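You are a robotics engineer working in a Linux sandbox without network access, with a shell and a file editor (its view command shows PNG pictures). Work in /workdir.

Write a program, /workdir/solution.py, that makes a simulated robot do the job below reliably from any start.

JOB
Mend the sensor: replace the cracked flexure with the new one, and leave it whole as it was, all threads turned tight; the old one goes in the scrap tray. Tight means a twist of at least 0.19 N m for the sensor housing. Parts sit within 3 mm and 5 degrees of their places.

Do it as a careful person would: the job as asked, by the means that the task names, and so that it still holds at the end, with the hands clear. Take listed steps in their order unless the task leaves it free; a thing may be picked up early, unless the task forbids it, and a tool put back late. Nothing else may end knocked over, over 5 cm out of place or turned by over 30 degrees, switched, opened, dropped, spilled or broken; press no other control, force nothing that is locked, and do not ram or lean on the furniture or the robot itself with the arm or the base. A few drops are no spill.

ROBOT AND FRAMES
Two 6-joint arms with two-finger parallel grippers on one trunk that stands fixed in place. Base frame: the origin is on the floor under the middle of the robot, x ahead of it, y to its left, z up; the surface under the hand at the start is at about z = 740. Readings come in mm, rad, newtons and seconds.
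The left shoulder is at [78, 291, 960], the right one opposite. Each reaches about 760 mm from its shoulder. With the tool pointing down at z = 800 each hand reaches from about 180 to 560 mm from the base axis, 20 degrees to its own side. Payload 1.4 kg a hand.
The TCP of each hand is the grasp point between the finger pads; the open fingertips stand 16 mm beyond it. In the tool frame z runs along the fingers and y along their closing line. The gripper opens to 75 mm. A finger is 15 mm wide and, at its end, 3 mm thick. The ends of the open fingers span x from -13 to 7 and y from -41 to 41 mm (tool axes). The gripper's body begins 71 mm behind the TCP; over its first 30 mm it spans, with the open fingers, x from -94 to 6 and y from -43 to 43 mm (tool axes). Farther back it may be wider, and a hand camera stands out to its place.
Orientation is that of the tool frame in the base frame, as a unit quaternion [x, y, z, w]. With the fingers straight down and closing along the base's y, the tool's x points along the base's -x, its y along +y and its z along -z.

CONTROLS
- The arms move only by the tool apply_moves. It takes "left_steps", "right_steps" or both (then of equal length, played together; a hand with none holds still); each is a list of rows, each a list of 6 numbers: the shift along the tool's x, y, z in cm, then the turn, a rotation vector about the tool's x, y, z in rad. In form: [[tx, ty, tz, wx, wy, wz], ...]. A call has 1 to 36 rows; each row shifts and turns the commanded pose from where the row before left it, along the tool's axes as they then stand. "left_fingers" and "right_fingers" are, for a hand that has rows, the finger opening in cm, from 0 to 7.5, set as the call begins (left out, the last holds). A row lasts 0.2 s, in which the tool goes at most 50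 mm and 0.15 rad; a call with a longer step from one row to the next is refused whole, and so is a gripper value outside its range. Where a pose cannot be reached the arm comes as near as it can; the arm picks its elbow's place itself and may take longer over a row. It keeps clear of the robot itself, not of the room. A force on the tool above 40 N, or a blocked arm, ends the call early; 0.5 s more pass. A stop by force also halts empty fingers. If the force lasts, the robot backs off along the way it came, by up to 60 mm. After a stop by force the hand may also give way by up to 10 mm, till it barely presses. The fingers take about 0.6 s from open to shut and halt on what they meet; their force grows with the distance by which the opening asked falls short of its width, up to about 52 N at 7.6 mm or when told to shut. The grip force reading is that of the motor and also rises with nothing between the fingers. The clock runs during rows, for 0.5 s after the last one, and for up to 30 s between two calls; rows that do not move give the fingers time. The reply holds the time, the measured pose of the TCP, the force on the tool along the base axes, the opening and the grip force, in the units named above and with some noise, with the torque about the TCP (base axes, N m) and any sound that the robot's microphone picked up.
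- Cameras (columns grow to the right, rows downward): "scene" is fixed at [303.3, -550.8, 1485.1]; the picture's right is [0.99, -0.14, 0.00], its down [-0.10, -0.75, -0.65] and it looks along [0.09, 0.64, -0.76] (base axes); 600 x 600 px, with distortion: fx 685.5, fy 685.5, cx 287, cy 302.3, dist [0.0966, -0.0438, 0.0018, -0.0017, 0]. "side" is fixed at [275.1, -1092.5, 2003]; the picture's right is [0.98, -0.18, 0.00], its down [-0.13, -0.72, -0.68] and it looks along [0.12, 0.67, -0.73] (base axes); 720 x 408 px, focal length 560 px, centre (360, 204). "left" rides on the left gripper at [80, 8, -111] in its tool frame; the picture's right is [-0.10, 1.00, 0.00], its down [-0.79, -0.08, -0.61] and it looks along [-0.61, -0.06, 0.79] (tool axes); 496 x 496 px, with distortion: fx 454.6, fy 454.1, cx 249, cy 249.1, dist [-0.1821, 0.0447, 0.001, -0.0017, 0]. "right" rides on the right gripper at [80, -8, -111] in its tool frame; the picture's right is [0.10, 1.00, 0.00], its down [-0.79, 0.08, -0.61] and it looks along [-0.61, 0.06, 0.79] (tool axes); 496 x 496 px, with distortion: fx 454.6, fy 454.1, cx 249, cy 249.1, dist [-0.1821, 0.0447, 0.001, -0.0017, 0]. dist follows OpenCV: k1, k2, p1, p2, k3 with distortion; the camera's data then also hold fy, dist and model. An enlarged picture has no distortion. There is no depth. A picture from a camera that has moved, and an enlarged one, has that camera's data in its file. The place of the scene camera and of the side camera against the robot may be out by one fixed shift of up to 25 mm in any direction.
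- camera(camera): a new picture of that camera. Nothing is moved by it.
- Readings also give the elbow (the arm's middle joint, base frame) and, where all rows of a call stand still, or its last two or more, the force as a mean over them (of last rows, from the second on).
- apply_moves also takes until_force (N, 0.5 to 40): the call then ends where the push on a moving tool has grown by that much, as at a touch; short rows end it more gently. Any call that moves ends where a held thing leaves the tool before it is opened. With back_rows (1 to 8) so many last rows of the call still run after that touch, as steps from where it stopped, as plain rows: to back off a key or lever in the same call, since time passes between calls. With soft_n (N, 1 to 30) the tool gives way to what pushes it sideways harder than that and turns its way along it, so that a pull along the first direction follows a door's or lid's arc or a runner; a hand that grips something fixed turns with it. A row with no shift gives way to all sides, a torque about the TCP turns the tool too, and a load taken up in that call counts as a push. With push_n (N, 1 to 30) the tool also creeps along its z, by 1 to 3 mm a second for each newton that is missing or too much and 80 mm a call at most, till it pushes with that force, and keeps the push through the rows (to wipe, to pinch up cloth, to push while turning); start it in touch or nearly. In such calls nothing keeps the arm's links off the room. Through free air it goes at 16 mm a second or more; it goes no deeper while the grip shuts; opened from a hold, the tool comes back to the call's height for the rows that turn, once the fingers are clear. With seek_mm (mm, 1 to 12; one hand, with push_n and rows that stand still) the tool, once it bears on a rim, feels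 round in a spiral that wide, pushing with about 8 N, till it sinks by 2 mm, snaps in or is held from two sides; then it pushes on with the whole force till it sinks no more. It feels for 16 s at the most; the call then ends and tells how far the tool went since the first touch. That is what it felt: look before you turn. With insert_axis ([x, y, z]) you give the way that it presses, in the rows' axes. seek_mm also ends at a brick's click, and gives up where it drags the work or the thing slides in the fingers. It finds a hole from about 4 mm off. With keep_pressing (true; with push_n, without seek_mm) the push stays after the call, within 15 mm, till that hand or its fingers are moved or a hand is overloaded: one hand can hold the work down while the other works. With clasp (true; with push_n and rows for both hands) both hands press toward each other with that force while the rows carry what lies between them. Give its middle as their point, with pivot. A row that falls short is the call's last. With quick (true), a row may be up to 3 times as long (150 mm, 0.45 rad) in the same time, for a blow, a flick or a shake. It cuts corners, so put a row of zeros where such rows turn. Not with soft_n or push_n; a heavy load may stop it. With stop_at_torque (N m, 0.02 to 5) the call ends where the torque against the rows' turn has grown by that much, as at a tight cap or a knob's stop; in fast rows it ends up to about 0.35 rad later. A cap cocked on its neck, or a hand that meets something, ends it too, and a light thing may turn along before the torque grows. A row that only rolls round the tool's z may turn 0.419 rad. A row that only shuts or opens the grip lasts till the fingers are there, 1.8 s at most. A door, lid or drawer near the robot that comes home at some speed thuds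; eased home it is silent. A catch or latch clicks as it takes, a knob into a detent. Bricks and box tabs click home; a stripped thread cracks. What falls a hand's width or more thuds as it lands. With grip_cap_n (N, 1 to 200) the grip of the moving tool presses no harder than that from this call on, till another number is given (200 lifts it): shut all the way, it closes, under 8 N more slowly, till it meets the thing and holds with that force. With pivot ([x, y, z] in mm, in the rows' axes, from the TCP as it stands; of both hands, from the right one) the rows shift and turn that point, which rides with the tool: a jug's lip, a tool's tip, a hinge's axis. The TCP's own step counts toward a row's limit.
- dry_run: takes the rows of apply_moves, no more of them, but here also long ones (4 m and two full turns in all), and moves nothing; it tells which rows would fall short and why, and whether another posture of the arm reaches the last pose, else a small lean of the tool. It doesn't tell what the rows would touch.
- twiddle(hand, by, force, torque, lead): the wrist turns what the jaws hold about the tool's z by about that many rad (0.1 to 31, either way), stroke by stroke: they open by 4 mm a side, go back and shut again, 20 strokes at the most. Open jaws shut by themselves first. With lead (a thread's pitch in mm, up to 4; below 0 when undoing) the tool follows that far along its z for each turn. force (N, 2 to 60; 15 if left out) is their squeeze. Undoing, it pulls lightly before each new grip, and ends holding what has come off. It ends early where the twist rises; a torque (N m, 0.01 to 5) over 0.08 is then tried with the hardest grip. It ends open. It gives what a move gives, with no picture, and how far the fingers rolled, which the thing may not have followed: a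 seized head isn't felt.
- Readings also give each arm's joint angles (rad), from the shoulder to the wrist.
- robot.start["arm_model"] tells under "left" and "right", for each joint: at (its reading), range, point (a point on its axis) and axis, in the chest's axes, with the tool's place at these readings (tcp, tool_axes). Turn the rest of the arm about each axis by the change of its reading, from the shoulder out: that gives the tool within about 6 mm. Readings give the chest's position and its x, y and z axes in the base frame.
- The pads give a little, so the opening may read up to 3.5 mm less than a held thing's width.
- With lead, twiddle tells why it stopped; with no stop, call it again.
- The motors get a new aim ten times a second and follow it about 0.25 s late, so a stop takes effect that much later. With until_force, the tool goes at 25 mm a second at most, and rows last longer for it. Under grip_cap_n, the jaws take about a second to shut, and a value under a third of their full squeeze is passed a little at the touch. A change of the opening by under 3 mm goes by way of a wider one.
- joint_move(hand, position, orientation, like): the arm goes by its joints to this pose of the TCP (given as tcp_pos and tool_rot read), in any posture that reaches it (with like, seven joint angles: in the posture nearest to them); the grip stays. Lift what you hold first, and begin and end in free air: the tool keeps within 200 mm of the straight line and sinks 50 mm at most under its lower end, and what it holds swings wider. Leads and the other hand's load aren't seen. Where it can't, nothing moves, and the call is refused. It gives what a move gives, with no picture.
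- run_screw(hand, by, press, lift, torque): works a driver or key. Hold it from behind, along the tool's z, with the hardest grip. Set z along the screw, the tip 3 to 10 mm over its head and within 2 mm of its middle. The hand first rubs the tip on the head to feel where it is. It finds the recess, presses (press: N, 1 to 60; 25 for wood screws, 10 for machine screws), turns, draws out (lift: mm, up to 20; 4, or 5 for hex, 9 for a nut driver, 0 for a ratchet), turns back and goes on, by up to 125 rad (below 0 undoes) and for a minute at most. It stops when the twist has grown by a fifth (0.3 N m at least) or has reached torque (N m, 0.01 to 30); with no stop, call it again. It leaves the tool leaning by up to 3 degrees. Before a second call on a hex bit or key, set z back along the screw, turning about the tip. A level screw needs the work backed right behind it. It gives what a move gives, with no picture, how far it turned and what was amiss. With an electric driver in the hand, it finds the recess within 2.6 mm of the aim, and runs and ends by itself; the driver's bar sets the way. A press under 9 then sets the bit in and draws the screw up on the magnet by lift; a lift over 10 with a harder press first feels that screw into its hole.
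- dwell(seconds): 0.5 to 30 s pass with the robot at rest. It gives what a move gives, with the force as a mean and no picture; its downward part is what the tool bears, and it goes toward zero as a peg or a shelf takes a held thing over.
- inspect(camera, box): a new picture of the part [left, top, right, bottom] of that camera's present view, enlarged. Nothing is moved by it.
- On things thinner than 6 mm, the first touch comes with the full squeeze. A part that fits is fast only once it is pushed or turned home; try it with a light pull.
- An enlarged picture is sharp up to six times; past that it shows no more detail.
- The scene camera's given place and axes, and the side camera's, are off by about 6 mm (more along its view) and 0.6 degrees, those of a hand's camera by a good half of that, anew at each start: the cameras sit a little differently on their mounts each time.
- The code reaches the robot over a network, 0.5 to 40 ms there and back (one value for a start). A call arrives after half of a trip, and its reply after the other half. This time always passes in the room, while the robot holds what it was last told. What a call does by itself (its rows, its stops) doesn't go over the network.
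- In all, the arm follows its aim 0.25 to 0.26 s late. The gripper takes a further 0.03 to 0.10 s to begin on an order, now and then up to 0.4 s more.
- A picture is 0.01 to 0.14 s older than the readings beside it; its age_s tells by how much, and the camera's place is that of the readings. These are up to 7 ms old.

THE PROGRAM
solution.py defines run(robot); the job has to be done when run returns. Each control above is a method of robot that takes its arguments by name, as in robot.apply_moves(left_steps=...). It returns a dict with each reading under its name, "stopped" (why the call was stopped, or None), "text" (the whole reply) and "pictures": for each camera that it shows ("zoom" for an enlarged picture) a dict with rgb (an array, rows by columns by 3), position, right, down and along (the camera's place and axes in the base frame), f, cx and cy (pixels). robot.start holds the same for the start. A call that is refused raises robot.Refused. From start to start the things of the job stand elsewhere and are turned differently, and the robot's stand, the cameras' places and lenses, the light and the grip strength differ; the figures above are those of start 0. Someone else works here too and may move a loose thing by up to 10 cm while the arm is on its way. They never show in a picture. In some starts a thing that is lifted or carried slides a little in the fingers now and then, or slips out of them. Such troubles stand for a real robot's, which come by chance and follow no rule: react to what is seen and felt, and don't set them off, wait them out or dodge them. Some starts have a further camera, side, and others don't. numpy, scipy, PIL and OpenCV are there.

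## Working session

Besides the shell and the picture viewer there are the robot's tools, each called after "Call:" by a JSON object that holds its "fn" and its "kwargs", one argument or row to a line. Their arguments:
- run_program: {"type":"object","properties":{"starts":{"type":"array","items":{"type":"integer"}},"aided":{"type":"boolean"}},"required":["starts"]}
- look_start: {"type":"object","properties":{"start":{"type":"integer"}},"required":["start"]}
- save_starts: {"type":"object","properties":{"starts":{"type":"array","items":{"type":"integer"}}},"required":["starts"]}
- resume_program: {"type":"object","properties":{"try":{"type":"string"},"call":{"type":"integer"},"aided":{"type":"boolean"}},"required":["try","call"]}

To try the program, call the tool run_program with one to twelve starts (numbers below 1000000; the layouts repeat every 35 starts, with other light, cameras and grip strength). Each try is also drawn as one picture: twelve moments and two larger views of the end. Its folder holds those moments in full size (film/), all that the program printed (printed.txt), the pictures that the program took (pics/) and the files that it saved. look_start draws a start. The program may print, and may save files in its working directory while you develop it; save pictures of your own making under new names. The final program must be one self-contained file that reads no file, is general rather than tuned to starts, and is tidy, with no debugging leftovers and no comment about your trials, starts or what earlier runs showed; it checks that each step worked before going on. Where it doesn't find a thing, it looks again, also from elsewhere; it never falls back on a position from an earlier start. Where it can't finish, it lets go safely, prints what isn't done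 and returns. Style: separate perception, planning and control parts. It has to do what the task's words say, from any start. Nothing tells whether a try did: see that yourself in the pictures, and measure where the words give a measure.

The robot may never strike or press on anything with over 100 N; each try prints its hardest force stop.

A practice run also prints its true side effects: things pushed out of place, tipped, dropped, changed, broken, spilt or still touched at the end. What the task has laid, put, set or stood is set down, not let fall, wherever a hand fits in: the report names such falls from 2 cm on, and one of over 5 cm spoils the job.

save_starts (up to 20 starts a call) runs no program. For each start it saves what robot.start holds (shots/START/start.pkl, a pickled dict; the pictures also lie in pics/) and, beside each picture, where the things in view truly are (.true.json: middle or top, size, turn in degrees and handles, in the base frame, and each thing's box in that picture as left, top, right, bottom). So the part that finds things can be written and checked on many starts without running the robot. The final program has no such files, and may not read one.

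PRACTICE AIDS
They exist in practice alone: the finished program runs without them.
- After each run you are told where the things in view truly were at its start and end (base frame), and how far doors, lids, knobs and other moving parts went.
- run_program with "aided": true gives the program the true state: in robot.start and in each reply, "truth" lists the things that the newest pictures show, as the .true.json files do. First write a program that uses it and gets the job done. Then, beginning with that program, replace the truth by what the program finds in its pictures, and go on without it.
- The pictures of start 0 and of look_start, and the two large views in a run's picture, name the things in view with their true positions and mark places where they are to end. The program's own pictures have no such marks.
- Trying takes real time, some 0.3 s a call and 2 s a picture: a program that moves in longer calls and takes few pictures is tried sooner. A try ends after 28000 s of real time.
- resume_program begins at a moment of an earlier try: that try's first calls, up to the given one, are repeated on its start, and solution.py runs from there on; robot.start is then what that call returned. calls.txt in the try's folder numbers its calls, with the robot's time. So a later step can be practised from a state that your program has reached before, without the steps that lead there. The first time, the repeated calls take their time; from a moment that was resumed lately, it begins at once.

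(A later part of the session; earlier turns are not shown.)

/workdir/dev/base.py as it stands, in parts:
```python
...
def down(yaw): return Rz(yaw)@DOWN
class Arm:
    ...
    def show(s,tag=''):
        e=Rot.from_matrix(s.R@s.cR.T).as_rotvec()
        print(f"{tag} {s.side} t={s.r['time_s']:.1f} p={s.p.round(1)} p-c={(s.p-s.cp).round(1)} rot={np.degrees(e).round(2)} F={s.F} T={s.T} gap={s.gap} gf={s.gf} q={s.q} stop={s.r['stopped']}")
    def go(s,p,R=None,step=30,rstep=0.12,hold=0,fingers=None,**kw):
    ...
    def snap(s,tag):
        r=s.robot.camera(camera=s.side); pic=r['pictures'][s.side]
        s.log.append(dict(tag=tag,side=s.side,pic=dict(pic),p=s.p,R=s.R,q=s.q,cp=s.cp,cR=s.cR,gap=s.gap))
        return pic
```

```bash
cd /workdir; d=$(ls -d runs/* | tail -1); ls $d $d/pics | head -70; cat $d/printed.txt | cut -c1-260
```

```text
runs/003_start0:
calls.txt
film
film.png
log.pkl
pics
printed.txt
solution.py

runs/003_start0/pics:
000_left.json
000_left.png
000_right.json
000_right.png
000_scene.json
000_scene.png
000_side.json
000_side.png
003_left.json
003_left.png
009_left.json
009_left.png
015_left.json
015_left.png
021_left.json
021_left.png
027_left.json
027_left.png
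029_left.json
029_left.png
088_left.json
088_left.png
091_left.json
091_left.png
 right t=1.8 p=[ 278.6 -251.7  961. ] p-c=[-1.4 -1.7  1. ] rot=[-0.57  0.23 -0.23] F=[3.5 1.3 2.4] T=[-0.05  0.   -0.06] gap=74.9 gf=0.1 q=[ 0.187 -0.01   0.     1.913  1.246  1.58   0.19 ] stop=None
1.4561975002288818 dict_keys(['stopped', 'text', 'time_s', 'left_tcp_pos', 'left_tool_rot', 'left_force', 'left_torque', 'left_finger_gap', 'left_grasp_force', 'left_joint angles', 'left_elbow', 'right_tcp_pos', 'right_tool_rot', 'right_force', 'right_torque',
left_tcp_pos: [299.6, 147.4, 1022.6]
left_tool_rot: [0.002, 1.0, -0.004, 0.001]
left_force: [0.2, -0.2, 0.8]
left_torque: [0.01, -0.01, 0.02]
left_finger_gap: 74.9
left_grasp_force: 0.0
left_joint angles: [0.49, 0.201, 0.0, 1.435, 1.501, 1.564, 0.487]
left_elbow: [123.9, 266.0, 1219.0]
right_tcp_pos: [278.6, -251.7, 961.0]
right_tool_rot: [0.002, 1.0, -0.005, -0.002]
right_force: [3.5, 1.3, 2.4]
right_torque: [-0.05, 0.0, -0.06]
right_finger_gap: 74.9
right_grasp_force: 0.1
right_joint angles: [0.187, -0.01, 0.0, 1.913, 1.246, 1.58, 0.19]
right_elbow: [77.0, -297.0, 1224.0]
right joints allow a turn about the tool's z of: [1.92, -2.443]
chest position: [-0.1, 0.1, 960.0]
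chest axes: [[1.0, 0.0, 0.0], [0.0, 1.0, 0.0], [0.0, 0.0, 1.0]]
 left t=3.3 p=[338.8  59.9 931.9] p-c=[-1.2 -0.1  1.9] rot=[-0.11  0.34 -0.23] F=[-3.5  3.7 -0.6] T=[ 0.    0.1  -0.04] gap=74.9 gf=0.0 q=[0.639 0.52  0.    1.358 1.267 1.567 0.635] stop=None
1.2228145599365234
dict_keys(['stopped', 'text', 'taken', 'pictures']) taken
 left t=4.3 p=[372.4  39.3 901.5] p-c=[-2.6 -0.7  1.5] rot=[-0.23  0.23  0.23] F=[-6.9  4.4 -1.7] T=[-0.03  0.02  0.03] gap=74.9 gf=0.1 q=[0.63  0.702 0.    1.189 1.253 1.566 0.634] stop=None
  settle left t=5.3 p=[375.4  38.5 899.5] p-c=[-2.2 -2.2  1. ] rot=[-0.12 -0.    0.23] F=[-2.6  1.8  0.6] T=[-0.04  0.04  0.03] gap=74.9 gf=0.0 q=[0.63  0.712 0.    1.178 1.25  1.574 0.63 ] stop=None
  settle left t=6.2 p=[376.6  41.  899. ] p-c=[-0.6 -1.2  0. ] rot=[0.   0.   0.11] F=[ 0.3 -0.1  0.9] T=[0.02 0.02 0.05] gap=74.9 gf=0.1 q=[0.623 0.714 0.    1.178 1.251 1.573 0.623] stop=None
  settle left t=7.2 p=[374.1  41.4 898.4] p-c=[-1.5  0.2 -1.6] rot=[ 0.34  0.34 -0.11] F=[ 5.4 -3.2  0.5] T=[0.04 0.   0.  ] gap=74.9 gf=0.0 q=[0.627 0.71  0.    1.187 1.251 1.573 0.623] stop=None
 left t=8.8 p=[375.4  40.6 899.7] p-c=[ 0.4  0.6 -0.3] rot=[-0.07 -0.22  0.3 ] F=[ 3.3 -3.2  1.3] T=[0.03 0.03 0.04] gap=74.9 gf=0.1 q=[0.681 0.749 0.    1.115 1.276 1.573 0.086] stop=None
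  settle left t=9.7 p=[374.8  39.6 900.2] p-c=[ 0.2  0.2 -0.1] rot=[-0.03 -0.11  0.49] F=[-4.7  3.5 -1.5] T=[-0.02 -0.01  0.02] gap=74.9 gf=0.0 q=[0.681 0.754 0.    1.105 1.285 1.571 0.084] stop=None
  settle left t=10.6 p=[373.8  40.2 899. ] p-c=[-1.   0.4 -1.1] rot=[0.25 0.04 0.57] F=[ 1.6 -1.2 -0.8] T=[ 0.01 -0.02  0.03] gap=74.9 gf=0.1 q=[0.682 0.752 0.    1.114 1.281 1.573 0.084] stop=None
  settle left t=11.6 p=[375.4  40.2 900. ] p-c=[-0.6  0.6 -1.1] rot=[0.14 0.08 0.39] F=[ 3.9 -2.4  1.1] T=[ 0.07 -0.02  0.06] gap=74.9 gf=0.0 q=[0.681 0.752 0.    1.107 1.281 1.569 0.079] stop=None
 left t=13.2 p=[374.6  40.8 899.6] p-c=[-0.4  0.8 -0.4] rot=[0.13 0.19 0.52] F=[ 6.4 -4.8 -0.1] T=[0.03 0.02 0.03] gap=74.9 gf=0.1 q=[ 0.737  0.731  0.     1.147  1.269  1.571 -0.454] stop=None
  settle left t=14.2 p=[375.2  39.2 899.9] p-c=[-0.2  0.  -0.5] rot=[-0.1   0.07  0.46] F=[-1.3  2.7 -1.1] T=[-0.02 -0.04  0.01] gap=74.9 gf=0.0 q=[ 0.738  0.728  0.     1.15   1.262  1.569 -0.463] stop=None
  settle left t=15.2 p=[375.1  39.5 900.1] p-c=[-0.1 -0.5 -0.4] rot=[-0.25  0.03  0.25] F=[-1.8  1.4 -1.6] T=[-0.02  0.02  0.03] gap=74.9 gf=0.0 q=[ 0.738  0.728  0.     1.148  1.264  1.571 -0.464] stop=None
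  settle left t=16.1 p=[375.4  40.1 900.7] p-c=[ 0.3 -0.4  0.3] rot=[-0.06 -0.1   0.1 ] F=[-3.5  4.1 -1. ] T=[ 0.   -0.01 -0.03] gap=74.9 gf=0.1 q=[ 0.738  0.73   0.     1.147  1.265  1.574 -0.464] stop=None
 left t=19.7 p=[373.8  40.4 898.6] p-c=[-1.2  0.4 -1.4] rot=[ 0.25  0.42 -0.41] F=[-1.1 -0.6 -0.5] T=[ 0.02  0.02 -0.03] gap=74.9 gf=0.1 q=[0.595 0.639 0.    1.304 1.206 1.571 1.089] stop=None
  settle left t=20.7 p=[375.2  40.2 900.8] p-c=[-1.   0.6 -0.6] rot=[ 0.17  0.28 -0.35] F=[ 4.  -3.3  0.4] T=[-0.01  0.05 -0.03] gap=74.9 gf=0.1 q=[0.593 0.632 0.    1.306 1.203 1.571 1.094] stop=None
  settle left t=21.6 p=[375.3  40.3 900.3] p-c=[-0.7  0.9 -0.3] rot=[ 0.08  0.14 -0.17] F=[ 3.6 -2.9  0.6] T=[ 0.04  0.01 -0.03] gap=74.9 gf=0.1 q=[0.593 0.632 0.    1.307 1.201 1.571 1.094] stop=None
  settle left t=22.6 p=[376.   39.5 901. ] p-c=[0.3 0.4 0.7] rot=[-0.    0.   -0.11] F=[-3.6  1.9 -0.1] T=[ 0.   -0.01  0.01] gap=74.9 gf=0.0 q=[0.593 0.635 0.    1.3   1.203 1.571 1.094] stop=None
 left t=24.1 p=[375.1  40.4 900.9] p-c=[0.1 0.4 0.9] rot=[-0.11 -0.11  0.46] F=[-4.3  4.3 -1.7] T=[ 0.01 -0.02  0.04] gap=74.9 gf=0.1 q=[0.625 0.705 0.    1.185 1.25  1.571 0.634] stop=None
x+ left t=24.9 p=[375.1  40.3 900.9] p-c=[-0.9  0.3  0.9] rot=[-0.11 -0.11  0.46] F=[-3.4  4.1 -0.5] T=[0.   0.   0.03] gap=74.9 gf=0.1 q=[0.625 0.705 0.    1.185 1.25  1.571 0.634] stop=None
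x+ left t=25.7 p=[377.3  40.1 901.3] p-c=[0.3 0.1 1.3] rot=[-0.23 -0.23  0.46] F=[-6.1  3.6 -2. ] T=[ 0.   -0.03  0.03] gap=74.9 gf=0.0 q=[0.623 0.712 0.    1.171 1.255 1.571 0.632] stop=None
x+ left t=26.4 p=[378.8  40.1 901.4] p-c=[0.8 0.1 1.4] rot=[-0.23 -0.23  0.46] F=[-7.   5.3 -1.3] T=[-0.04 -0.03  0.02] gap=74.9 gf=0.1 q=[0.621 0.716 0.    1.166 1.257 1.571 0.63 ] stop=None
x+ left t=27.2 p=[379.3  40.1 901.1] p-c=[0.3 0.1 1.1] rot=[-0.11 -0.11  0.34] F=[-7.4  4.7 -1.2] T=[-0.01  0.01  0.01] gap=74.9 gf=0.0 q=[0.621 0.719 0.    1.159 1.26  1.571 0.628] stop=None
x+ left t=27.9 p=[379.8  40.4 900.9] p-c=[-0.2  0.4  0.9] rot=[-0.23 -0.23  0.34] F=[-5.8  3.1 -1. ] T=[-0.02  0.01  0.03] gap=74.9 gf=0.0 q=[0.62  0.721 0.    1.159 1.258 1.571 0.627] stop=None
x+ left t=28.7 p=[381.8  40.1 901.5] p-c=[0.8 0.1 1.5] rot=[-0.23 -0.23  0.34] F=[-5.7  4.  -2. ] T=[-0.03 -0.09  0.07] gap=74.9 gf=0.0 q=[0.618 0.726 0.    1.145 1.265 1.571 0.625] stop=None
x- left t=29.4 p=[381.5  39.4 901.7] p-c=[ 1.5 -0.6  1.7] rot=[-0.23 -0.23  0.34] F=[-2.9  2.4 -0.4] T=[-0.02 -0.02  0.02] gap=74.9 gf=0.2 q=[0.618 0.726 0.    1.145 1.264 1.571 0.625] stop=None
x- left t=30.1 p=[379.8  39.8 900.7] p-c=[ 0.8 -0.2  0.7] rot=[-0.11 -0.11  0.34] F=[ 1.8 -1.3  1.3] T=[0.01 0.   0.03] gap=74.9 gf=0.1 q=[0.621 0.726 0.    1.15  1.264 1.571 0.625] stop=None
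x- left t=30.9 p=[378.2  40.  899.6] p-c=[ 0.2  0.  -0.4] rot=[0.11 0.23 0.23] F=[ 6.6 -5.   0.8] T=[ 0.01 -0.01 -0.02] gap=74.9 gf=0.1 q=[0.623 0.724 0.    1.157 1.264 1.571 0.627] stop=None
x- left t=31.6 p=[376.8  41.1 899.4] p-c=[-0.2  1.1 -0.6] rot=[0.23 0.34 0.23] F=[ 5.4 -4.4 -0.2] T=[0.04 0.02 0.03] gap=74.9 gf=0.1 q=[0.623 0.719 0.    1.168 1.26  1.571 0.627] stop=None
x- left t=32.4 p=[376.7  41.1 899.4] p-c=[ 0.7  1.1 -0.6] rot=[0.23 0.34 0.23] F=[ 5.3 -3.4  0.9] T=[-0.01 -0.01  0.02] gap=74.9 gf=0.0 q=[0.623 0.719 0.    1.168 1.262 1.571 0.627] stop=None
x- left t=33.1 p=[374.7  40.9 898.1] p-c=[-0.3  0.9 -1.9] rot=[0.23 0.34 0.11] F=[ 5.9 -3.   0.4] T=[0.03 0.03 0.  ] gap=74.9 gf=0.1 q=[0.625 0.712 0.    1.183 1.251 1.571 0.627] stop=None
x- left t=33.9 p=[374.   41.1 898.8] p-c=[ 0.   1.1 -1.2] rot=[0.23 0.34 0.  ] F=[ 7.3 -4.6 -0.3] T=[-0.01  0.05 -0.03] gap=74.9 gf=0.1 q=[0.627 0.709 0.    1.189 1.25  1.571 0.627] stop=None
x- left t=34.6 p=[373.5  41.3 898.5] p-c=[ 0.5  1.3 -1.5] rot=[0.23 0.34 0.  ] F=[ 6.  -3.4  0.6] T=[ 0.02 -0.01 -0.07] gap=74.9 gf=0.0 q=[0.627 0.707 0.    1.192 1.248 1.571 0.627] stop=None
x- left t=35.4 p=[372.1  40.9 898.1] p-c=[ 0.1  0.9 -1.9] rot=[0.23 0.34 0.  ] F=[ 5.7 -4.7  0.4] T=[0.   0.04 0.01] gap=74.9 gf=0.0 q=[0.628 0.703 0.    1.201 1.244 1.571 0.628] stop=None
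x- left t=36.1 p=[370.9  41.2 899. ] p-c=[-0.1  1.2 -1. ] rot=[ 0.11  0.34 -0.11] F=[ 5.6 -3.6  0.1] T=[ 0.03  0.   -0.06] gap=74.9 gf=0.0 q=[0.63  0.696 0.    1.208 1.243 1.571 0.628] stop=None
y+ left t=36.9 p=[370.8  41.5 898.7] p-c=[-0.2  0.5 -1.3] rot=[0.11 0.23 0.  ] F=[ 5.7 -4.4  1. ] T=[ 0.    0.01 -0.06] gap=74.9 gf=0.1 q=[0.63  0.695 0.    1.213 1.239 1.571 0.628] stop=None
y+ left t=37.6 p=[371.4  42.6 898.8] p-c=[ 0.4  0.6 -1.2] rot=[0.11 0.23 0.11] F=[ 6.8 -4.6  0. ] T=[ 0.02  0.02 -0.02] gap=74.9 gf=0.0 q=[0.627 0.693 0.    1.215 1.237 1.571 0.628] stop=None
y+ left t=38.4 p=[370.2  43.7 898.6] p-c=[-0.8  0.7 -1.4] rot=[0.23 0.34 0.11] F=[ 4.  -3.8  0.7] T=[-0.01 -0.01  0.  ] gap=74.9 gf=0.1 q=[0.627 0.688 0.    1.223 1.236 1.571 0.628] stop=None
y+ left t=39.1 p=[369.7  44.7 898.4] p-c=[-1.3  0.7 -1.6] rot=[0.23 0.34 0.23] F=[ 5.7 -5.1  0. ] T=[0.02 0.01 0.  ] gap=74.9 gf=0.2 q=[0.625 0.684 0.    1.23  1.234 1.571 0.628] stop=None
y+ left t=39.8 p=[370.   45.5 898.7] p-c=[-1.   0.5 -1.3] rot=[0.23 0.34 0.34] F=[ 4.3 -2.6  0.5] T=[0.04 0.03 0.05] gap=74.9 gf=0.1 q=[0.623 0.682 0.    1.234 1.232 1.571 0.628] stop=None
y+ left t=40.6 p=[370.3  46.4 898.6] p-c=[-0.7  0.4 -1.4] rot=[0.23 0.34 0.34] F=[ 4.7 -3.5 -0.4] T=[0.01 0.05 0.02] gap=74.9 gf=0.0 q=[0.62  0.681 0.    1.236 1.232 1.571 0.627] stop=None
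y- left t=41.3 p=[370.3  45.8 898.9] p-c=[-0.7  0.8 -1.1] rot=[0.11 0.34 0.34] F=[ 0.1  0.4 -2.5] T=[ 0.02 -0.01  0.04] gap=74.9 gf=0.1 q=[0.621 0.681 0.    1.234 1.232 1.571 0.627] stop=None
y- left t=42.1 p=[370.6  44.7 899.5] p-c=[-0.4  0.7 -0.5] rot=[0.   0.11 0.34] F=[-3.2  2.1 -1.6] T=[ 0.01 -0.02 -0.01] gap=74.9 gf=0.0 q=[0.623 0.682 0.    1.229 1.232 1.571 0.628] stop=None
y- left t=42.8 p=[370.3  44.2 899.5] p-c=[-0.7  1.2 -0.5] rot=[0.   0.11 0.23] F=[0.2 0.2 0.3] T=[ 0.   -0.04  0.02] gap=74.9 gf=0.2 q=[0.625 0.682 0.    1.229 1.232 1.571 0.628] stop=None
y- left t=43.6 p=[370.   43.3 899.6] p-c=[-1.   1.3 -0.4] rot=[0.   0.   0.11] F=[-2.8  2.7 -1.5] T=[0.01 0.04 0.03] gap=74.9 gf=0.0 q=[0.627 0.682 0.    1.227 1.232 1.571 0.628] stop=None
y- left t=44.3 p=[371.4  41.5 900.3] p-c=[0.4 0.5 0.3] rot=[-0.23 -0.11  0.  ] F=[-4.7  3.2 -1.9] T=[-0.03 -0.02 -0.06] gap=74.9 gf=0.2 q=[0.628 0.686 0.    1.218 1.234 1.571 0.628] stop=None
y- left t=45.0 p=[371.1  40.7 900.7] p-c=[0.1 0.7 0.7] rot=[-0.23 -0.11 -0.11] F=[-7.   5.8 -0.6] T=[ 0.    0.   -0.08] gap=74.9 gf=0.0 q=[0.63  0.688 0.    1.211 1.237 1.571 0.628] stop=None
y- left t=45.8 p=[371.1  40.1 900.7] p-c=[0.1 1.1 0.7] rot=[-0.23 -0.23 -0.11] F=[-4.2  3.5 -1.3] T=[-0.04  0.02 -0.05] gap=74.9 gf=0.0 q=[0.632 0.689 0.    1.211 1.237 1.571 0.63 ] stop=None
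y- left t=46.5 p=[371.7  38.  900.7] p-c=[0.7 0.  0.7] rot=[-0.23 -0.23 -0.11] F=[-5.1  3.4 -0.8] T=[-0.02 -0.06 -0.03] gap=74.9 gf=0.2 q=[0.634 0.695 0.    1.203 1.239 1.571 0.632] stop=None
y- left t=47.3 p=[372.1  37.3 900.3] p-c=[1.1 0.3 0.3] rot=[-0.23 -0.23 -0.11] F=[-6.5  4.8 -1.6] T=[-0.03 -0.01  0.01] gap=74.9 gf=0.1 q=[0.635 0.7   0.    1.196 1.243 1.571 0.634] stop=None
y- left t=48.0 p=[372.   35.7 900.3] p-c=[ 1.  -0.3  0.3] rot=[-0.23 -0.23 -0.11] F=[-4.4  5.  -0.7] T=[ 0.   -0.06 -0.02] gap=74.9 gf=0.1 q=[0.639 0.703 0.    1.19  1.243 1.571 0.637] stop=None
z+ left t=48.8 p=[371.5  35.3 901.7] p-c=[ 0.5 -0.7  0.7] rot=[-0.23 -0.23 -0.11] F=[-5.1  3.7 -0.8] T=[-0.01 -0.01 -0.07] gap=74.9 gf=0.1 q=[0.639 0.703 0.    1.185 1.248 1.569 0.639] stop=None
z+ left t=49.5 p=[371.5  35.6 902. ] p-c=[ 0.5 -0.4  0. ] rot=[-0.23 -0.23 -0.11] F=[-1.3  1.4 -0.8] T=[-0.02  0.   -0.01] gap=74.9 gf=0.1 q=[0.639 0.702 0.    1.185 1.25  1.571 0.637] stop=None
z+ left t=50.3 p=[371.5  35.8 902.5] p-c=[ 0.5 -0.2 -0.5] rot=[-0.11 -0.11 -0.11] F=[-2.4  1.6 -1.9] T=[-0.02 -0.03 -0.03] gap=74.9 gf=0.0 q=[0.639 0.702 0.    1.183 1.253 1.571 0.637] stop=None
z+ left t=51.0 p=[371.8  36.  903.6] p-c=[ 0.8  0.  -0.4] rot=[-0.11 -0.11  0.  ] F=[-3.3  2.7 -1.2] T=[-0.04 -0.06 -0.04] gap=74.9 gf=0.0 q=[0.637 0.702 0.    1.178 1.258 1.571 0.637] stop=None
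z+ left t=51.8 p=[371.4  36.2 903.9] p-c=[ 0.4  0.2 -1.1] rot=[-0.11  0.    0.  ] F=[-1.1  1.7 -0.8] T=[-0.04  0.02 -0.04] gap=74.9 gf=0.0 q=[0.639 0.702 0.    1.178 1.26  1.571 0.637] stop=None
z+ left t=52.5 p=[371.8  36.6 905.7] p-c=[ 0.8  0.6 -0.3] rot=[-0.11 -0.11  0.  ] F=[-2.3  1.5 -0.6] T=[ 0.03 -0.04 -0.03] gap=74.9 gf=0.1 q=[0.637 0.702 0.    1.171 1.265 1.571 0.637] stop=None
z+ left t=53.2 p=[372.6  35.8 907.9] p-c=[ 1.6 -0.2  0.9] rot=[-0.23 -0.23  0.  ] F=[-0.1  0.4  0.7] T=[-0.03  0.03  0.02] gap=74.9 gf=0.0 q=[0.637 0.702 0.    1.161 1.272 1.571 0.637] stop=None
z+ left t=54.0 p=[372.1  35.7 908.1] p-c=[ 1.1 -0.3  0.1] rot=[-0.23 -0.23  0.  ] F=[ 0.8 -0.6  0.3] T=[ 0.02 -0.02 -0.04] gap=74.9 gf=0.1 q=[0.639 0.702 0.    1.161 1.274 1.571 0.637] stop=None
z- left t=54.7 p=[371.7  36.  907.8] p-c=[0.7 0.  0.8] rot=[-0.11 -0.11  0.  ] F=[ 1.4 -0.3  0.7] T=[ 0.01  0.01 -0.03] gap=74.9 gf=0.1 q=[0.639 0.702 0.    1.162 1.274 1.571 0.637] stop=None
z- left t=55.5 p=[370.9  36.  906.2] p-c=[-0.1  0.   0.2] rot=[ 0.    0.   -0.11] F=[0.5 0.1 1.5] T=[ 0.04  0.04 -0.03] gap=74.9 gf=0.1 q=[0.639 0.702 0.    1.168 1.272 1.571 0.637] stop=None
z- left t=56.2 p=[370.7  35.9 906. ] p-c=[-0.3 -0.1  1. ] rot=[ 0.    0.11 -0.11] F=[ 2.  -0.5  2.2] T=[ 0.02  0.02 -0.04] gap=74.9 gf=0.1 q=[0.639 0.702 0.    1.168 1.272 1.569 0.637] stop=None
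z- left t=57.0 p=[370.6  36.1 905.3] p-c=[-0.4  0.1  1.3] rot=[ 0.    0.11 -0.11] F=[1.7 0.3 0.9] T=[0.   0.03 0.02] gap=74.9 gf=0.1 q=[0.641 0.702 0.    1.173 1.267 1.569 0.637] stop=None
z- left t=57.7 p=[370.4  36.3 904.5] p-c=[-0.6  0.3  1.5] rot=[ 0.    0.11 -0.11] F=[ 3.9 -2.   2. ] T=[ 0.02  0.   -0.05] gap=74.9 gf=0.1 q=[0.639 0.702 0.    1.176 1.264 1.569 0.637] stop=None
z- left t=58.5 p=[370.3  37.1 902.4] p-c=[-0.7  1.1  0.4] rot=[0.11 0.23 0.  ] F=[ 2.7 -1.1  1. ] T=[0.04 0.03 0.  ] gap=74.9 gf=0.1 q=[0.639 0.702 0.    1.185 1.258 1.571 0.637] stop=None
z- left t=59.2 p=[370.6  36.9 902.1] p-c=[-0.4  0.9  1.1] rot=[0.   0.11 0.  ] F=[ 0.5 -0.2  0.8] T=[0.01 0.01 0.  ] gap=74.9 gf=0.0 q=[0.639 0.702 0.    1.185 1.257 1.571 0.637] stop=None
z- left t=60.0 p=[370.1  36.7 901.4] p-c=[-0.9  0.7  1.4] rot=[ 0.    0.11 -0.11] F=[ 2.3 -1.3  1. ] T=[ 0.    0.01 -0.02] gap=74.9 gf=0.1 q=[0.639 0.702 0.    1.189 1.253 1.571 0.637] stop=None
z- left t=60.7 p=[370.8  36.5 900. ] p-c=[-0.2  0.5  1. ] rot=[0.   0.11 0.  ] F=[ 1.7 -1.2  1.4] T=[ 0.03 -0.01 -0.02] gap=74.9 gf=0.2 q=[0.639 0.702 0.    1.194 1.248 1.569 0.637] stop=None
z- left t=61.5 p=[370.5  36.5 898.4] p-c=[-0.5  0.5  0.4] rot=[ 0.    0.11 -0.11] F=[ 1.6 -0.8  1.7] T=[ 0.02  0.04 -0.01] gap=74.9 gf=0.0 q=[0.639 0.702 0.    1.197 1.243 1.571 0.639] stop=None
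shut left t=63.4 p=[371.3  35.9 898.7] p-c=[ 0.3 -0.1  0.7] rot=[ 0.    0.   -0.11] F=[-2.   2.  -0.3] T=[0.01 0.02 0.  ] gap=0.0 gf=40.1 q=[0.639 0.707 0.    1.19  1.244 1.571 0.637] stop=None
50 left t=65.2 p=[370.3  36.7 897. ] p-c=[-0.7  0.7 -1. ] rot=[ 0.11  0.23 -0.11] F=[ 3.6 -1.9  1. ] T=[-0.02  0.03 -0.02] gap=49.6 gf=0.0 q=[0.639 0.705 0.    1.201 1.239 1.571 0.637] stop=None
58.3460795879364
```

```bash
cd /workdir; head -c 900 runs/003_start0/printed.txt | tail -c 520 | head -3; head -8 runs/003_start0/calls.txt | cut -c1-200; cat > /tmp/mont.py <<'EOF'
import sys,cv2,numpy as np
out=sys.argv[1]; n=int(sys.argv[2]); S=int(sys.argv[3]); fs=sys.argv[4:]
ims=[]
for f in fs:
    im=cv2.imread(f); h,w=im.shape[:2]; k=S/max(h,w); im=cv2.resize(im,(int(w*k),int(h*k)),interpolation=cv2.INTER_AREA if k<1 else cv2.INTER_CUBIC)
    c=np.zeros((S,S,3),np.uint8); c[:im.shape[0],:im.shape[1]]=im
    c=(255*(c/255.)**0.7).astype(np.uint8)
    cv2.putText(c,f.split('/')[-1][:-4],(5,18),0,0.55,(0,255,255),1); ims.append(c)
while len(ims)%n: ims.append(np.zeros((S,S,3),np.uint8))
cv2.imwrite(out,np.vstack([np.hstack(ims[i:i+n]) for i in range(0,len(ims),n)]))
EOF
python3 /tmp/mont.py /tmp/m.png 4 496 runs/003_start0/pics/0{03,09,15,21,27,29,88,91}_left.png
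```

```text
 'left_elbow', 'right_tcp_pos', 'right_tool_rot', 'right_force', 'right_torque', 'right_finger_gap', 'right_grasp_force', 'right_joint angles', 'right_elbow', "right joints allow a turn about the tool's z of", 'chest position', 'chest axes', 'pictures']) [] time_s: 1.8
left_tcp_pos: [299.6, 147.4, 1022.6]
left_tool_rot: [0.002, 1.0, -0.004, 0.001]
1 1.8 s apply_moves
2 3.3 s apply_moves
3 3.4 s camera
4 4.3 s apply_moves
5 5.3 s apply_moves
6 6.2 s apply_moves
7 7.2 s apply_moves
8 7.2 s camera
```

View /tmp/m.png

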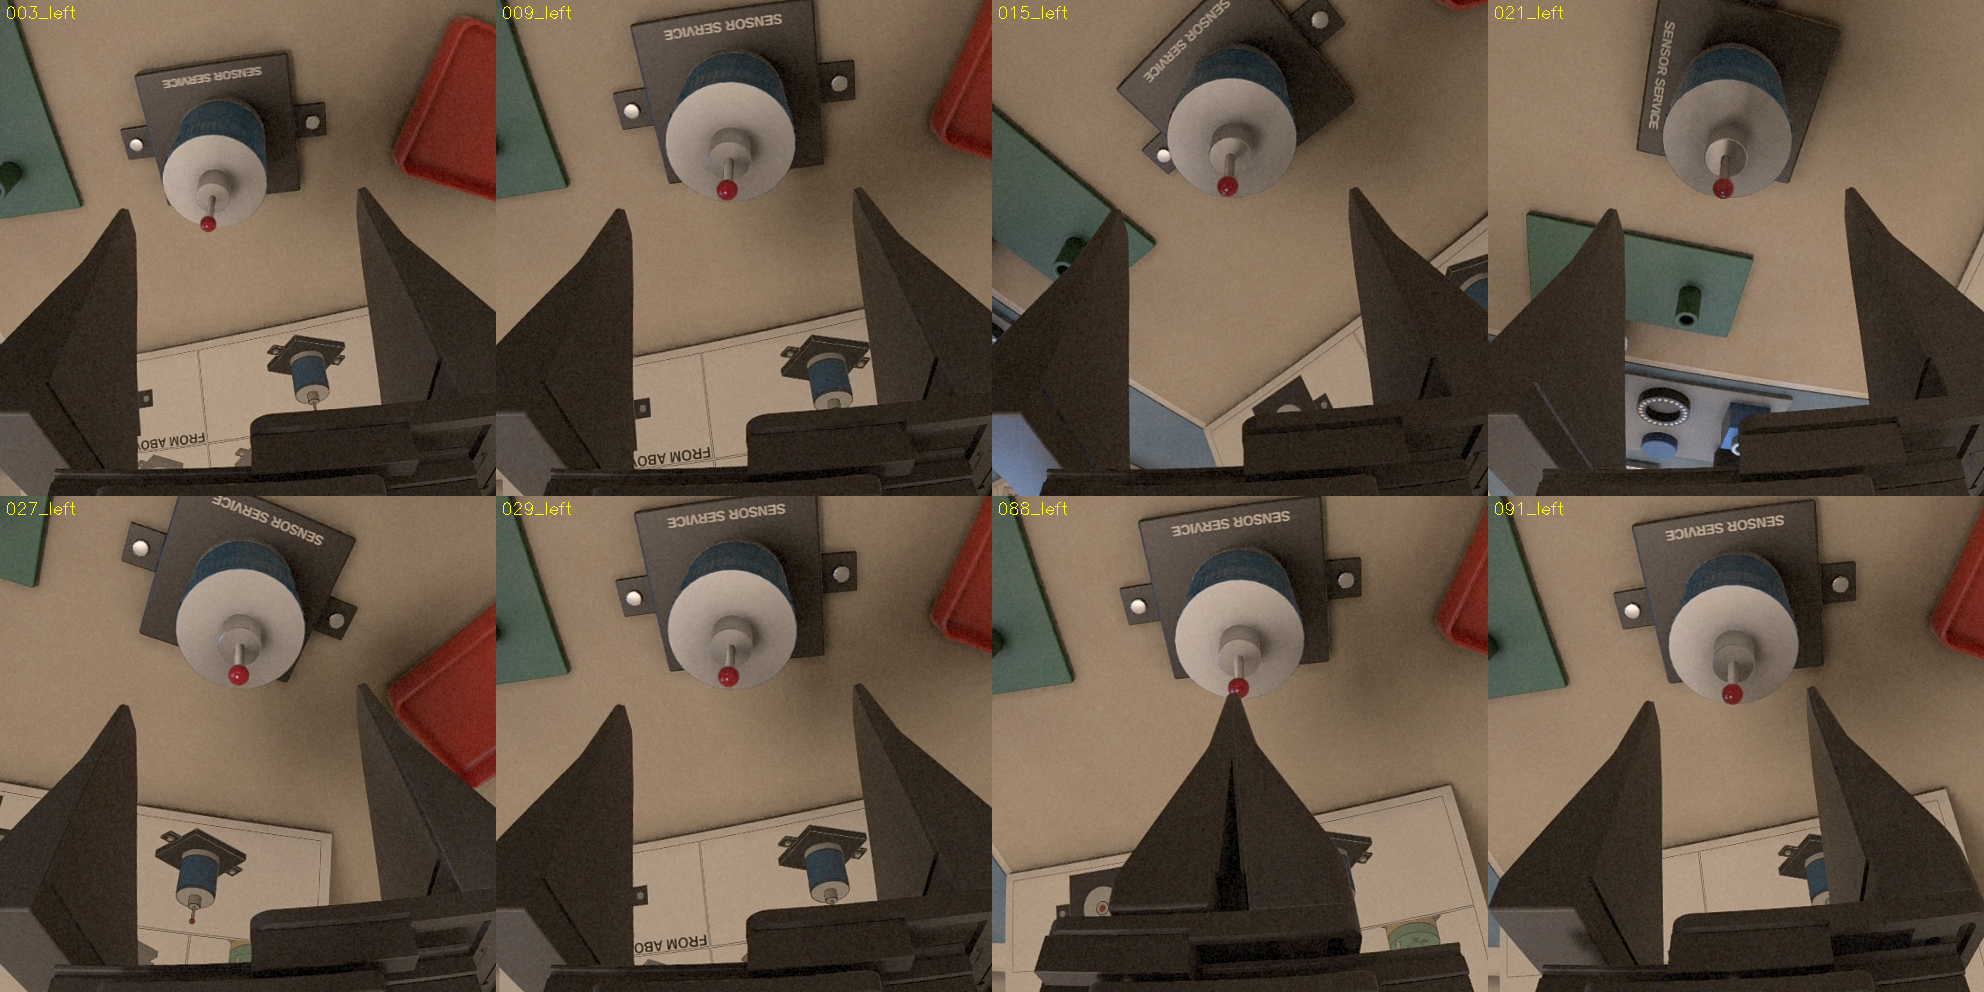

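```bash
cd /workdir; cat > dev/vis0.py <<'EOF'
import numpy as np, cv2, json
from scipy.spatial.transform import Rotation as Rot
def rv(w): return cv2.Rodrigues(np.asarray(w,float))[0]
def lg(R): return Rot.from_matrix(R).as_rotvec()
def pose(R=np.eye(3),p=(0,0,0)):
    T=np.eye(4); T[:3,:3]=R; T[:3,3]=p; return T
def inv(T): return pose(T[:3,:3].T,-T[:3,:3].T@T[:3,3])
def app(T,P): return np.asarray(P,float)@T[:3,:3].T+T[:3,3]
class View:
    def __init__(s,pic):
        s.rgb=np.asarray(pic['rgb']); s.h,s.w=s.rgb.shape[:2]
        R=np.array([pic['right'],pic['down'],pic['along']],float).T
        u,_,vt=np.linalg.svd(R); s.T=pose(u@vt,pic['position'])
        s.f=np.array([pic['f'],pic.get('fy',pic['f'])],float); s.c=np.array([pic['cx'],pic['cy']],float)-0.5
        s.d=np.array(pic.get('dist',[0]*5),float)
        s.img=cv2.GaussianBlur(np.sqrt(s.rgb.astype(np.float32)/255),(0,0),0.7)
    def px(s,Q):
        x=Q[...,0]/Q[...,2]; y=Q[...,1]/Q[...,2]; r=np.minimum(x*x+y*y,1.2); k1,k2,p1,p2,k3=s.d
        g=1+r*(k1+r*(k2+r*k3))
        return np.stack([x*g+2*p1*x*y+p2*(r+2*x*x),y*g+p1*(r+2*y*y)+2*p2*x*y],-1)*s.f+s.c
    def ray(s,uv):
        K=np.array([[s.f[0],0,s.c[0]],[0,s.f[1],s.c[1]],[0,0,1]])
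        q=cv2.undistortPointsIter(np.asarray(uv,float).reshape(-1,1,2),K,s.d,None,None,(3,30,1e-9)).reshape(-1,2)
        return np.c_[q,np.ones(len(q))]
    def onz(s,uv,z,T=None):
        T=s.T if T is None else T
        d=s.ray(uv)@T[:3,:3].T; return T[:3,3]+d*((z-T[2,3])/d[:,2])[:,None]
def load(f):
    p=json.load(open(f[:-4]+'.json')); p['rgb']=cv2.imread(f)[:,:,::-1].copy(); return View(p)
EOF
cat > /tmp/a.py <<'EOF'
import sys; sys.path.insert(0,'dev')
from vis0 import *
np.set_printoptions(precision=1,suppress=True)
v=load('runs/002_start0/pics/004_zoom.png')
print(v.onz([(120,241),(423,210),(472,448),(151,484)],752))
print(v.onz([(153,505),(472,470)],740))
print(v.onz([(356,484),(361,538),(284,546),(319,511)],744))
print(v.onz([(289,196),(192,200),(387,195)],822))
print(v.onz([(287,99)],863))
v=load('runs/002_start0/pics/005_zoom.png')
print(v.onz([(19,138),(529,75),(580,316),(34,390)],746))
print(v.onz([(434,158),(407,158),(461,158),(417,158),(451,158)],776))
print(v.onz([(243,431),(293,390),(192,472),(183,472),(202,472),(227,431),(259,431),(160,433),(327,433)],752))
for h in ('left','right'):
    import pickle
    for s in range(8):
        st=pickle.load(open(f'shots/{s}/start.pkl','rb'))
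        v=View(st['pictures'][h]); Tt=pose(Rot.from_quat(st[h+'_tool_rot']).as_matrix(),st[h+'_tcp_pos'])
        X=inv(Tt)@v.T
        print(h,s,X[:3,3],np.degrees(lg(X[:3,:3])),v.f,v.c,v.d.tolist(),v.rgb.shape)
EOF
python3 /tmp/a.py
```

```text
[[313.   72.4 752. ]
 [412.9  72.2 752. ]
 [413.2 -25.5 752. ]
 [314.1 -25.5 752. ]]
[[314.1 -24.9 740. ]
 [413.6 -25.2 740. ]]
[[376.8 -28.4 744. ]
 [375.5 -48.4 744. ]
 [352.  -48.2 744. ]
 [364.2 -36.8 744. ]]
[[363.6  23.6 822. ]
 [334.8  26.  822. ]
 [392.7  20.  822. ]]
[[363.9  25.  863. ]]
[[ 239.1  -98.5  746. ]
 [ 409.1  -97.4  746. ]
 [ 410.1 -186.3  746. ]
 [ 240.  -187.9  746. ]]
[[ 370.2 -141.7  776. ]
 [ 361.8 -140.6  776. ]
 [ 378.6 -142.9  776. ]
 [ 364.9 -141.   776. ]
 [ 375.5 -142.5  776. ]]
[[ 302.1 -212.6  752. ]
 [ 318.5 -201.5  752. ]
 [ 285.9 -223.3  752. ]
 [ 283.2 -223.   752. ]
 [ 288.8 -223.7  752. ]
 [ 297.4 -211.9  752. ]
 [ 306.9 -213.2  752. ]
 [ 277.4 -209.8  752. ]
 [ 327.1 -216.6  752. ]]
left 0 [  79.8    8.  -110.4] [-28.4 -31.3  91.7] [454.6 454.1] [248.5 248.6] [-0.1821, 0.0447, 0.001, -0.0017, 0.0] (496, 496, 3)
left 1 [  80.3    8.  -110.5] [-28.6 -31.3  91.7] [454.6 454.1] [248.5 248.6] [-0.1821, 0.0447, 0.001, -0.0017, 0.0] (496, 496, 3)
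left 2 [  81.1    7.5 -110.6] [-28.6 -31.3  91.8] [454.6 454.1] [248.5 248.6] [-0.1821, 0.0447, 0.001, -0.0017, 0.0] (496, 496, 3)
left 3 [  80.7    7.7 -110.6] [-28.4 -31.5  91.8] [454.6 454.1] [248.5 248.6] [-0.1821, 0.0447, 0.001, -0.0017, 0.0] (496, 496, 3)
left 4 [  80.2    8.3 -110.6] [-28.5 -31.5  91.7] [454.6 454.1] [248.5 248.6] [-0.1821, 0.0447, 0.001, -0.0017, 0.0] (496, 496, 3)
left 5 [  80.6    7.5 -110.4] [-28.4 -31.5  91.7] [454.6 454.1] [248.5 248.6] [-0.1821, 0.0447, 0.001, -0.0017, 0.0] (496, 496, 3)
left 6 [  80.6    7.9 -110.6] [-28.5 -31.3  91.8] [454.6 454.1] [248.5 248.6] [-0.1821, 0.0447, 0.001, -0.0017, 0.0] (496, 496, 3)
left 7 [  80.5    8.1 -110.8] [-28.3 -31.4  91.8] [454.6 454.1] [248.5 248.6] [-0.1821, 0.0447, 0.001, -0.0017, 0.0] (496, 496, 3)
right 0 [  81.1   -8.5 -110.9] [-30.6 -27.7  81.1] [454.6 454.1] [248.5 248.6] [-0.1821, 0.0447, 0.001, -0.0017, 0.0] (496, 496, 3)
right 1 [  80.3   -8.6 -111.4] [-30.6 -27.6  81.2] [454.6 454.1] [248.5 248.6] [-0.1821, 0.0447, 0.001, -0.0017, 0.0] (496, 496, 3)
right 2 [  79.8   -7.7 -111.3] [-30.7 -27.7  81.1] [454.6 454.1] [248.5 248.6] [-0.1821, 0.0447, 0.001, -0.0017, 0.0] (496, 496, 3)
right 3 [  80.1   -7.2 -111.1] [-30.5 -27.7  81.3] [454.6 454.1] [248.5 248.6] [-0.1821, 0.0447, 0.001, -0.0017, 0.0] (496, 496, 3)
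right 4 [  79.9   -8.3 -111. ] [-30.6 -27.8  81. ] [454.6 454.1] [248.5 248.6] [-0.1821, 0.0447, 0.001, -0.0017, 0.0] (496, 496, 3)
right 5 [  80.6   -7.3 -111.1] [-30.6 -27.9  81. ] [454.6 454.1] [248.5 248.6] [-0.1821, 0.0447, 0.001, -0.0017, 0.0] (496, 496, 3)
right 6 [  80.1   -7.  -111.3] [-30.5 -27.7  81.1] [454.6 454.1] [248.5 248.6] [-0.1821, 0.0447, 0.001, -0.0017, 0.0] (496, 496, 3)
right 7 [  79.7   -7.9 -111.4] [-30.4 -27.7  81.2] [454.6 454.1] [248.5 248.6] [-0.1821, 0.0447, 0.001, -0.0017, 0.0] (496, 496, 3)
```

```bash
cd /workdir; cat > dev/e2.py <<'EOF'
def run(robot):
    log=[]
    L=Arm(robot,'left',log); Rr=Arm(robot,'right',log)
    Rr.go([300,-400,960],down(0))
    L.go([300,120,960],down(0))
    L.go([290,-20,900],down(0)); L.show()
    sc=robot.start['pictures']['scene']
    def zoom(P,half):
        d=np.array(P)-sc['position']; z=d@sc['along']; u=sc['cx']+sc['f']*(d@sc['right'])/z; v=sc['cy']+sc['f']*(d@sc['down'])/z
        r=robot.inspect(camera='scene',box=[int(u-half),int(v-half),int(u+half),int(v+half)])
        log.append(dict(tag='zoom',pic=dict(r['pictures']['zoom']),p=L.p,R=L.R,gap=L.gap))
    zoom(L.p+[10,0,30],70)
    # tool tilted so that the scene camera sees the inner face of a finger squarely
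    R=Rot.from_rotvec([-0.6,0,0]).as_matrix()@down(0)
    L.go([290,-20,900],R); L.show(); zoom(L.p+[0,0,10],55)
    L.go([290,-20,900],down(0))
    L.go([290,-20,900],down(-1.5)); L.show(); zoom(L.p+[0,0,20],60)
    L.go(L.cp,fingers=0,hold=3); zoom(L.p+[0,0,20],50)
    L.go([240,150,900],down(0))
    for g in (0,18,50,58,75):
        L.go(L.cp,fingers=g,hold=3); L.snap(f'gap{g}')
    r=robot.inspect(camera='left',box=[90,170,190,270])
    r=robot.inspect(camera='left',box=[320,170,420,270])
    pickle.dump(log,open('log.pkl','wb'))
EOF
cat dev/base.py dev/e2.py > solution.py
```

```text
(no output)
```

Call:
{"fn": "run_program", "kwargs": {
  "starts": [0]
}}

```text
start 0: the program ran to its end; ended at 25 s after 24 calls; force stops 0; side effects: none; picture: runs/004_start0/film.png
truly, at the start (base frame, mm): new flexure middle [312.0, -195.0, 746.0], turned 34.0 degrees; stylus middle [375.0, 40.0, 821.0], turned -90.0 degrees; sensor housing middle [375.0, 40.0, 793.0], turned -90.0 degrees; scrap tray top [381.0, 227.0, 744.0], turned -113.0 degrees; green spares board middle [335.0, -125.0, 758.0], turned -90.0 degrees; scrap tray middle [381.0, 227.0, 752.0], turned -113.0 degrees; pattern projector middle [210.0, -275.0, 771.0], turned -90.0 degrees; diffuser ring middle [292.0, -282.0, 751.0], turned -90.0 degrees; ring light middle [380.0, -282.0, 752.0], turned -90.0 degrees; marker ball middle [200.0, -340.0, 761.0], turned -90.0 degrees; grey projector board middle [340.0, -320.0, 748.0], turned -90.0 degrees; knurled nut middle [255.0, -365.0, 754.0], turned -90.0 degrees; spacer middle [310.0, -365.0, 761.0], turned -90.0 degrees; camera middle [465.0, -282.0, 766.0], turned -90.0 degrees; lens cap middle [385.0, -362.0, 752.0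], turned -90.0 degrees; long lens middle [465.0, -360.0, 774.0], turned -90.0 degrees
truly, at the end (base frame, mm): new flexure middle [312.0, -195.0, 746.0], turned 34.0 degrees; stylus middle [375.0, 40.0, 821.0], turned -90.0 degrees; sensor housing middle [375.0, 40.0, 793.0], turned -90.0 degrees; scrap tray top [381.0, 227.0, 744.0], turned -113.0 degrees; spacer middle [310.0, -365.0, 761.0], turned -90.0 degrees; knurled nut middle [255.0, -365.0, 754.0], turned -90.0 degrees; scrap tray middle [381.0, 227.0, 752.0], turned -113.0 degrees; lens cap middle [385.0, -362.0, 752.0], turned -90.0 degrees; marker ball middle [200.0, -340.0, 761.0], turned -90.0 degrees; grey projector board middle [340.0, -320.0, 748.0], turned -90.0 degrees; diffuser ring middle [292.0, -282.0, 751.0], turned -90.0 degrees; pattern projector middle [210.0, -275.0, 771.0], turned -90.0 degrees; long lens middle [465.0, -360.0, 774.0], turned -90.0 degrees; ring light middle [380.0, -282.0, 752.0], turned -90.0 degrees; camera head base middle [325.0, -570.0, 772.0], turned -90.0 degrees; camera middle [465.0, -282.0, 766.0], turned -90.0 degrees
 left t=5.7 p=[288.  -18.2 901. ] p-c=[-2.   1.8  1. ] rot=[-0.23  0.23 -0.34] F=[-3.8  5.9 -1.6] T=[-0.04  0.07 -0.01] gap=74.9 gf=0.0 q=[0.862 0.6   0.    1.356 1.185 1.566 0.857] stop=None
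 left t=7.3 p=[289.6 -19.2 898.1] p-c=[-0.4  0.8 -1.9] rot=[0.41 0.43 0.23] F=[ 3.2 -3.8 -0.2] T=[0.08 0.03 0.07] gap=74.9 gf=0.0 q=[0.689 0.302 0.    1.953 0.483 1.122 0.789] stop=None
 left t=12.1 p=[289.7 -20.  898.8] p-c=[-0.3  0.  -1.2] rot=[0.31 0.34 0.16] F=[ 3.4 -4.3 -0.2] T=[0.03 0.01 0.05] gap=74.9 gf=0.1 q=[ 1.     0.665  0.     1.26   1.222  1.569 -0.497] stop=None
```

```bash
cd /workdir; d=$(ls -d runs/* | tail -1); ls $d/pics | grep png | tr '\n' ' '; python3 /tmp/mont.py /tmp/m.png 3 600 $d/pics/*zoom.png
```

```text
000_left.png 000_right.png 000_scene.png 000_side.png 005_zoom.png 007_zoom.png 011_zoom.png 013_zoom.png 017_left.png 019_left.png 021_left.png 024_left.png 026_left.png 027_zoom.png 028_zoom.png 
```

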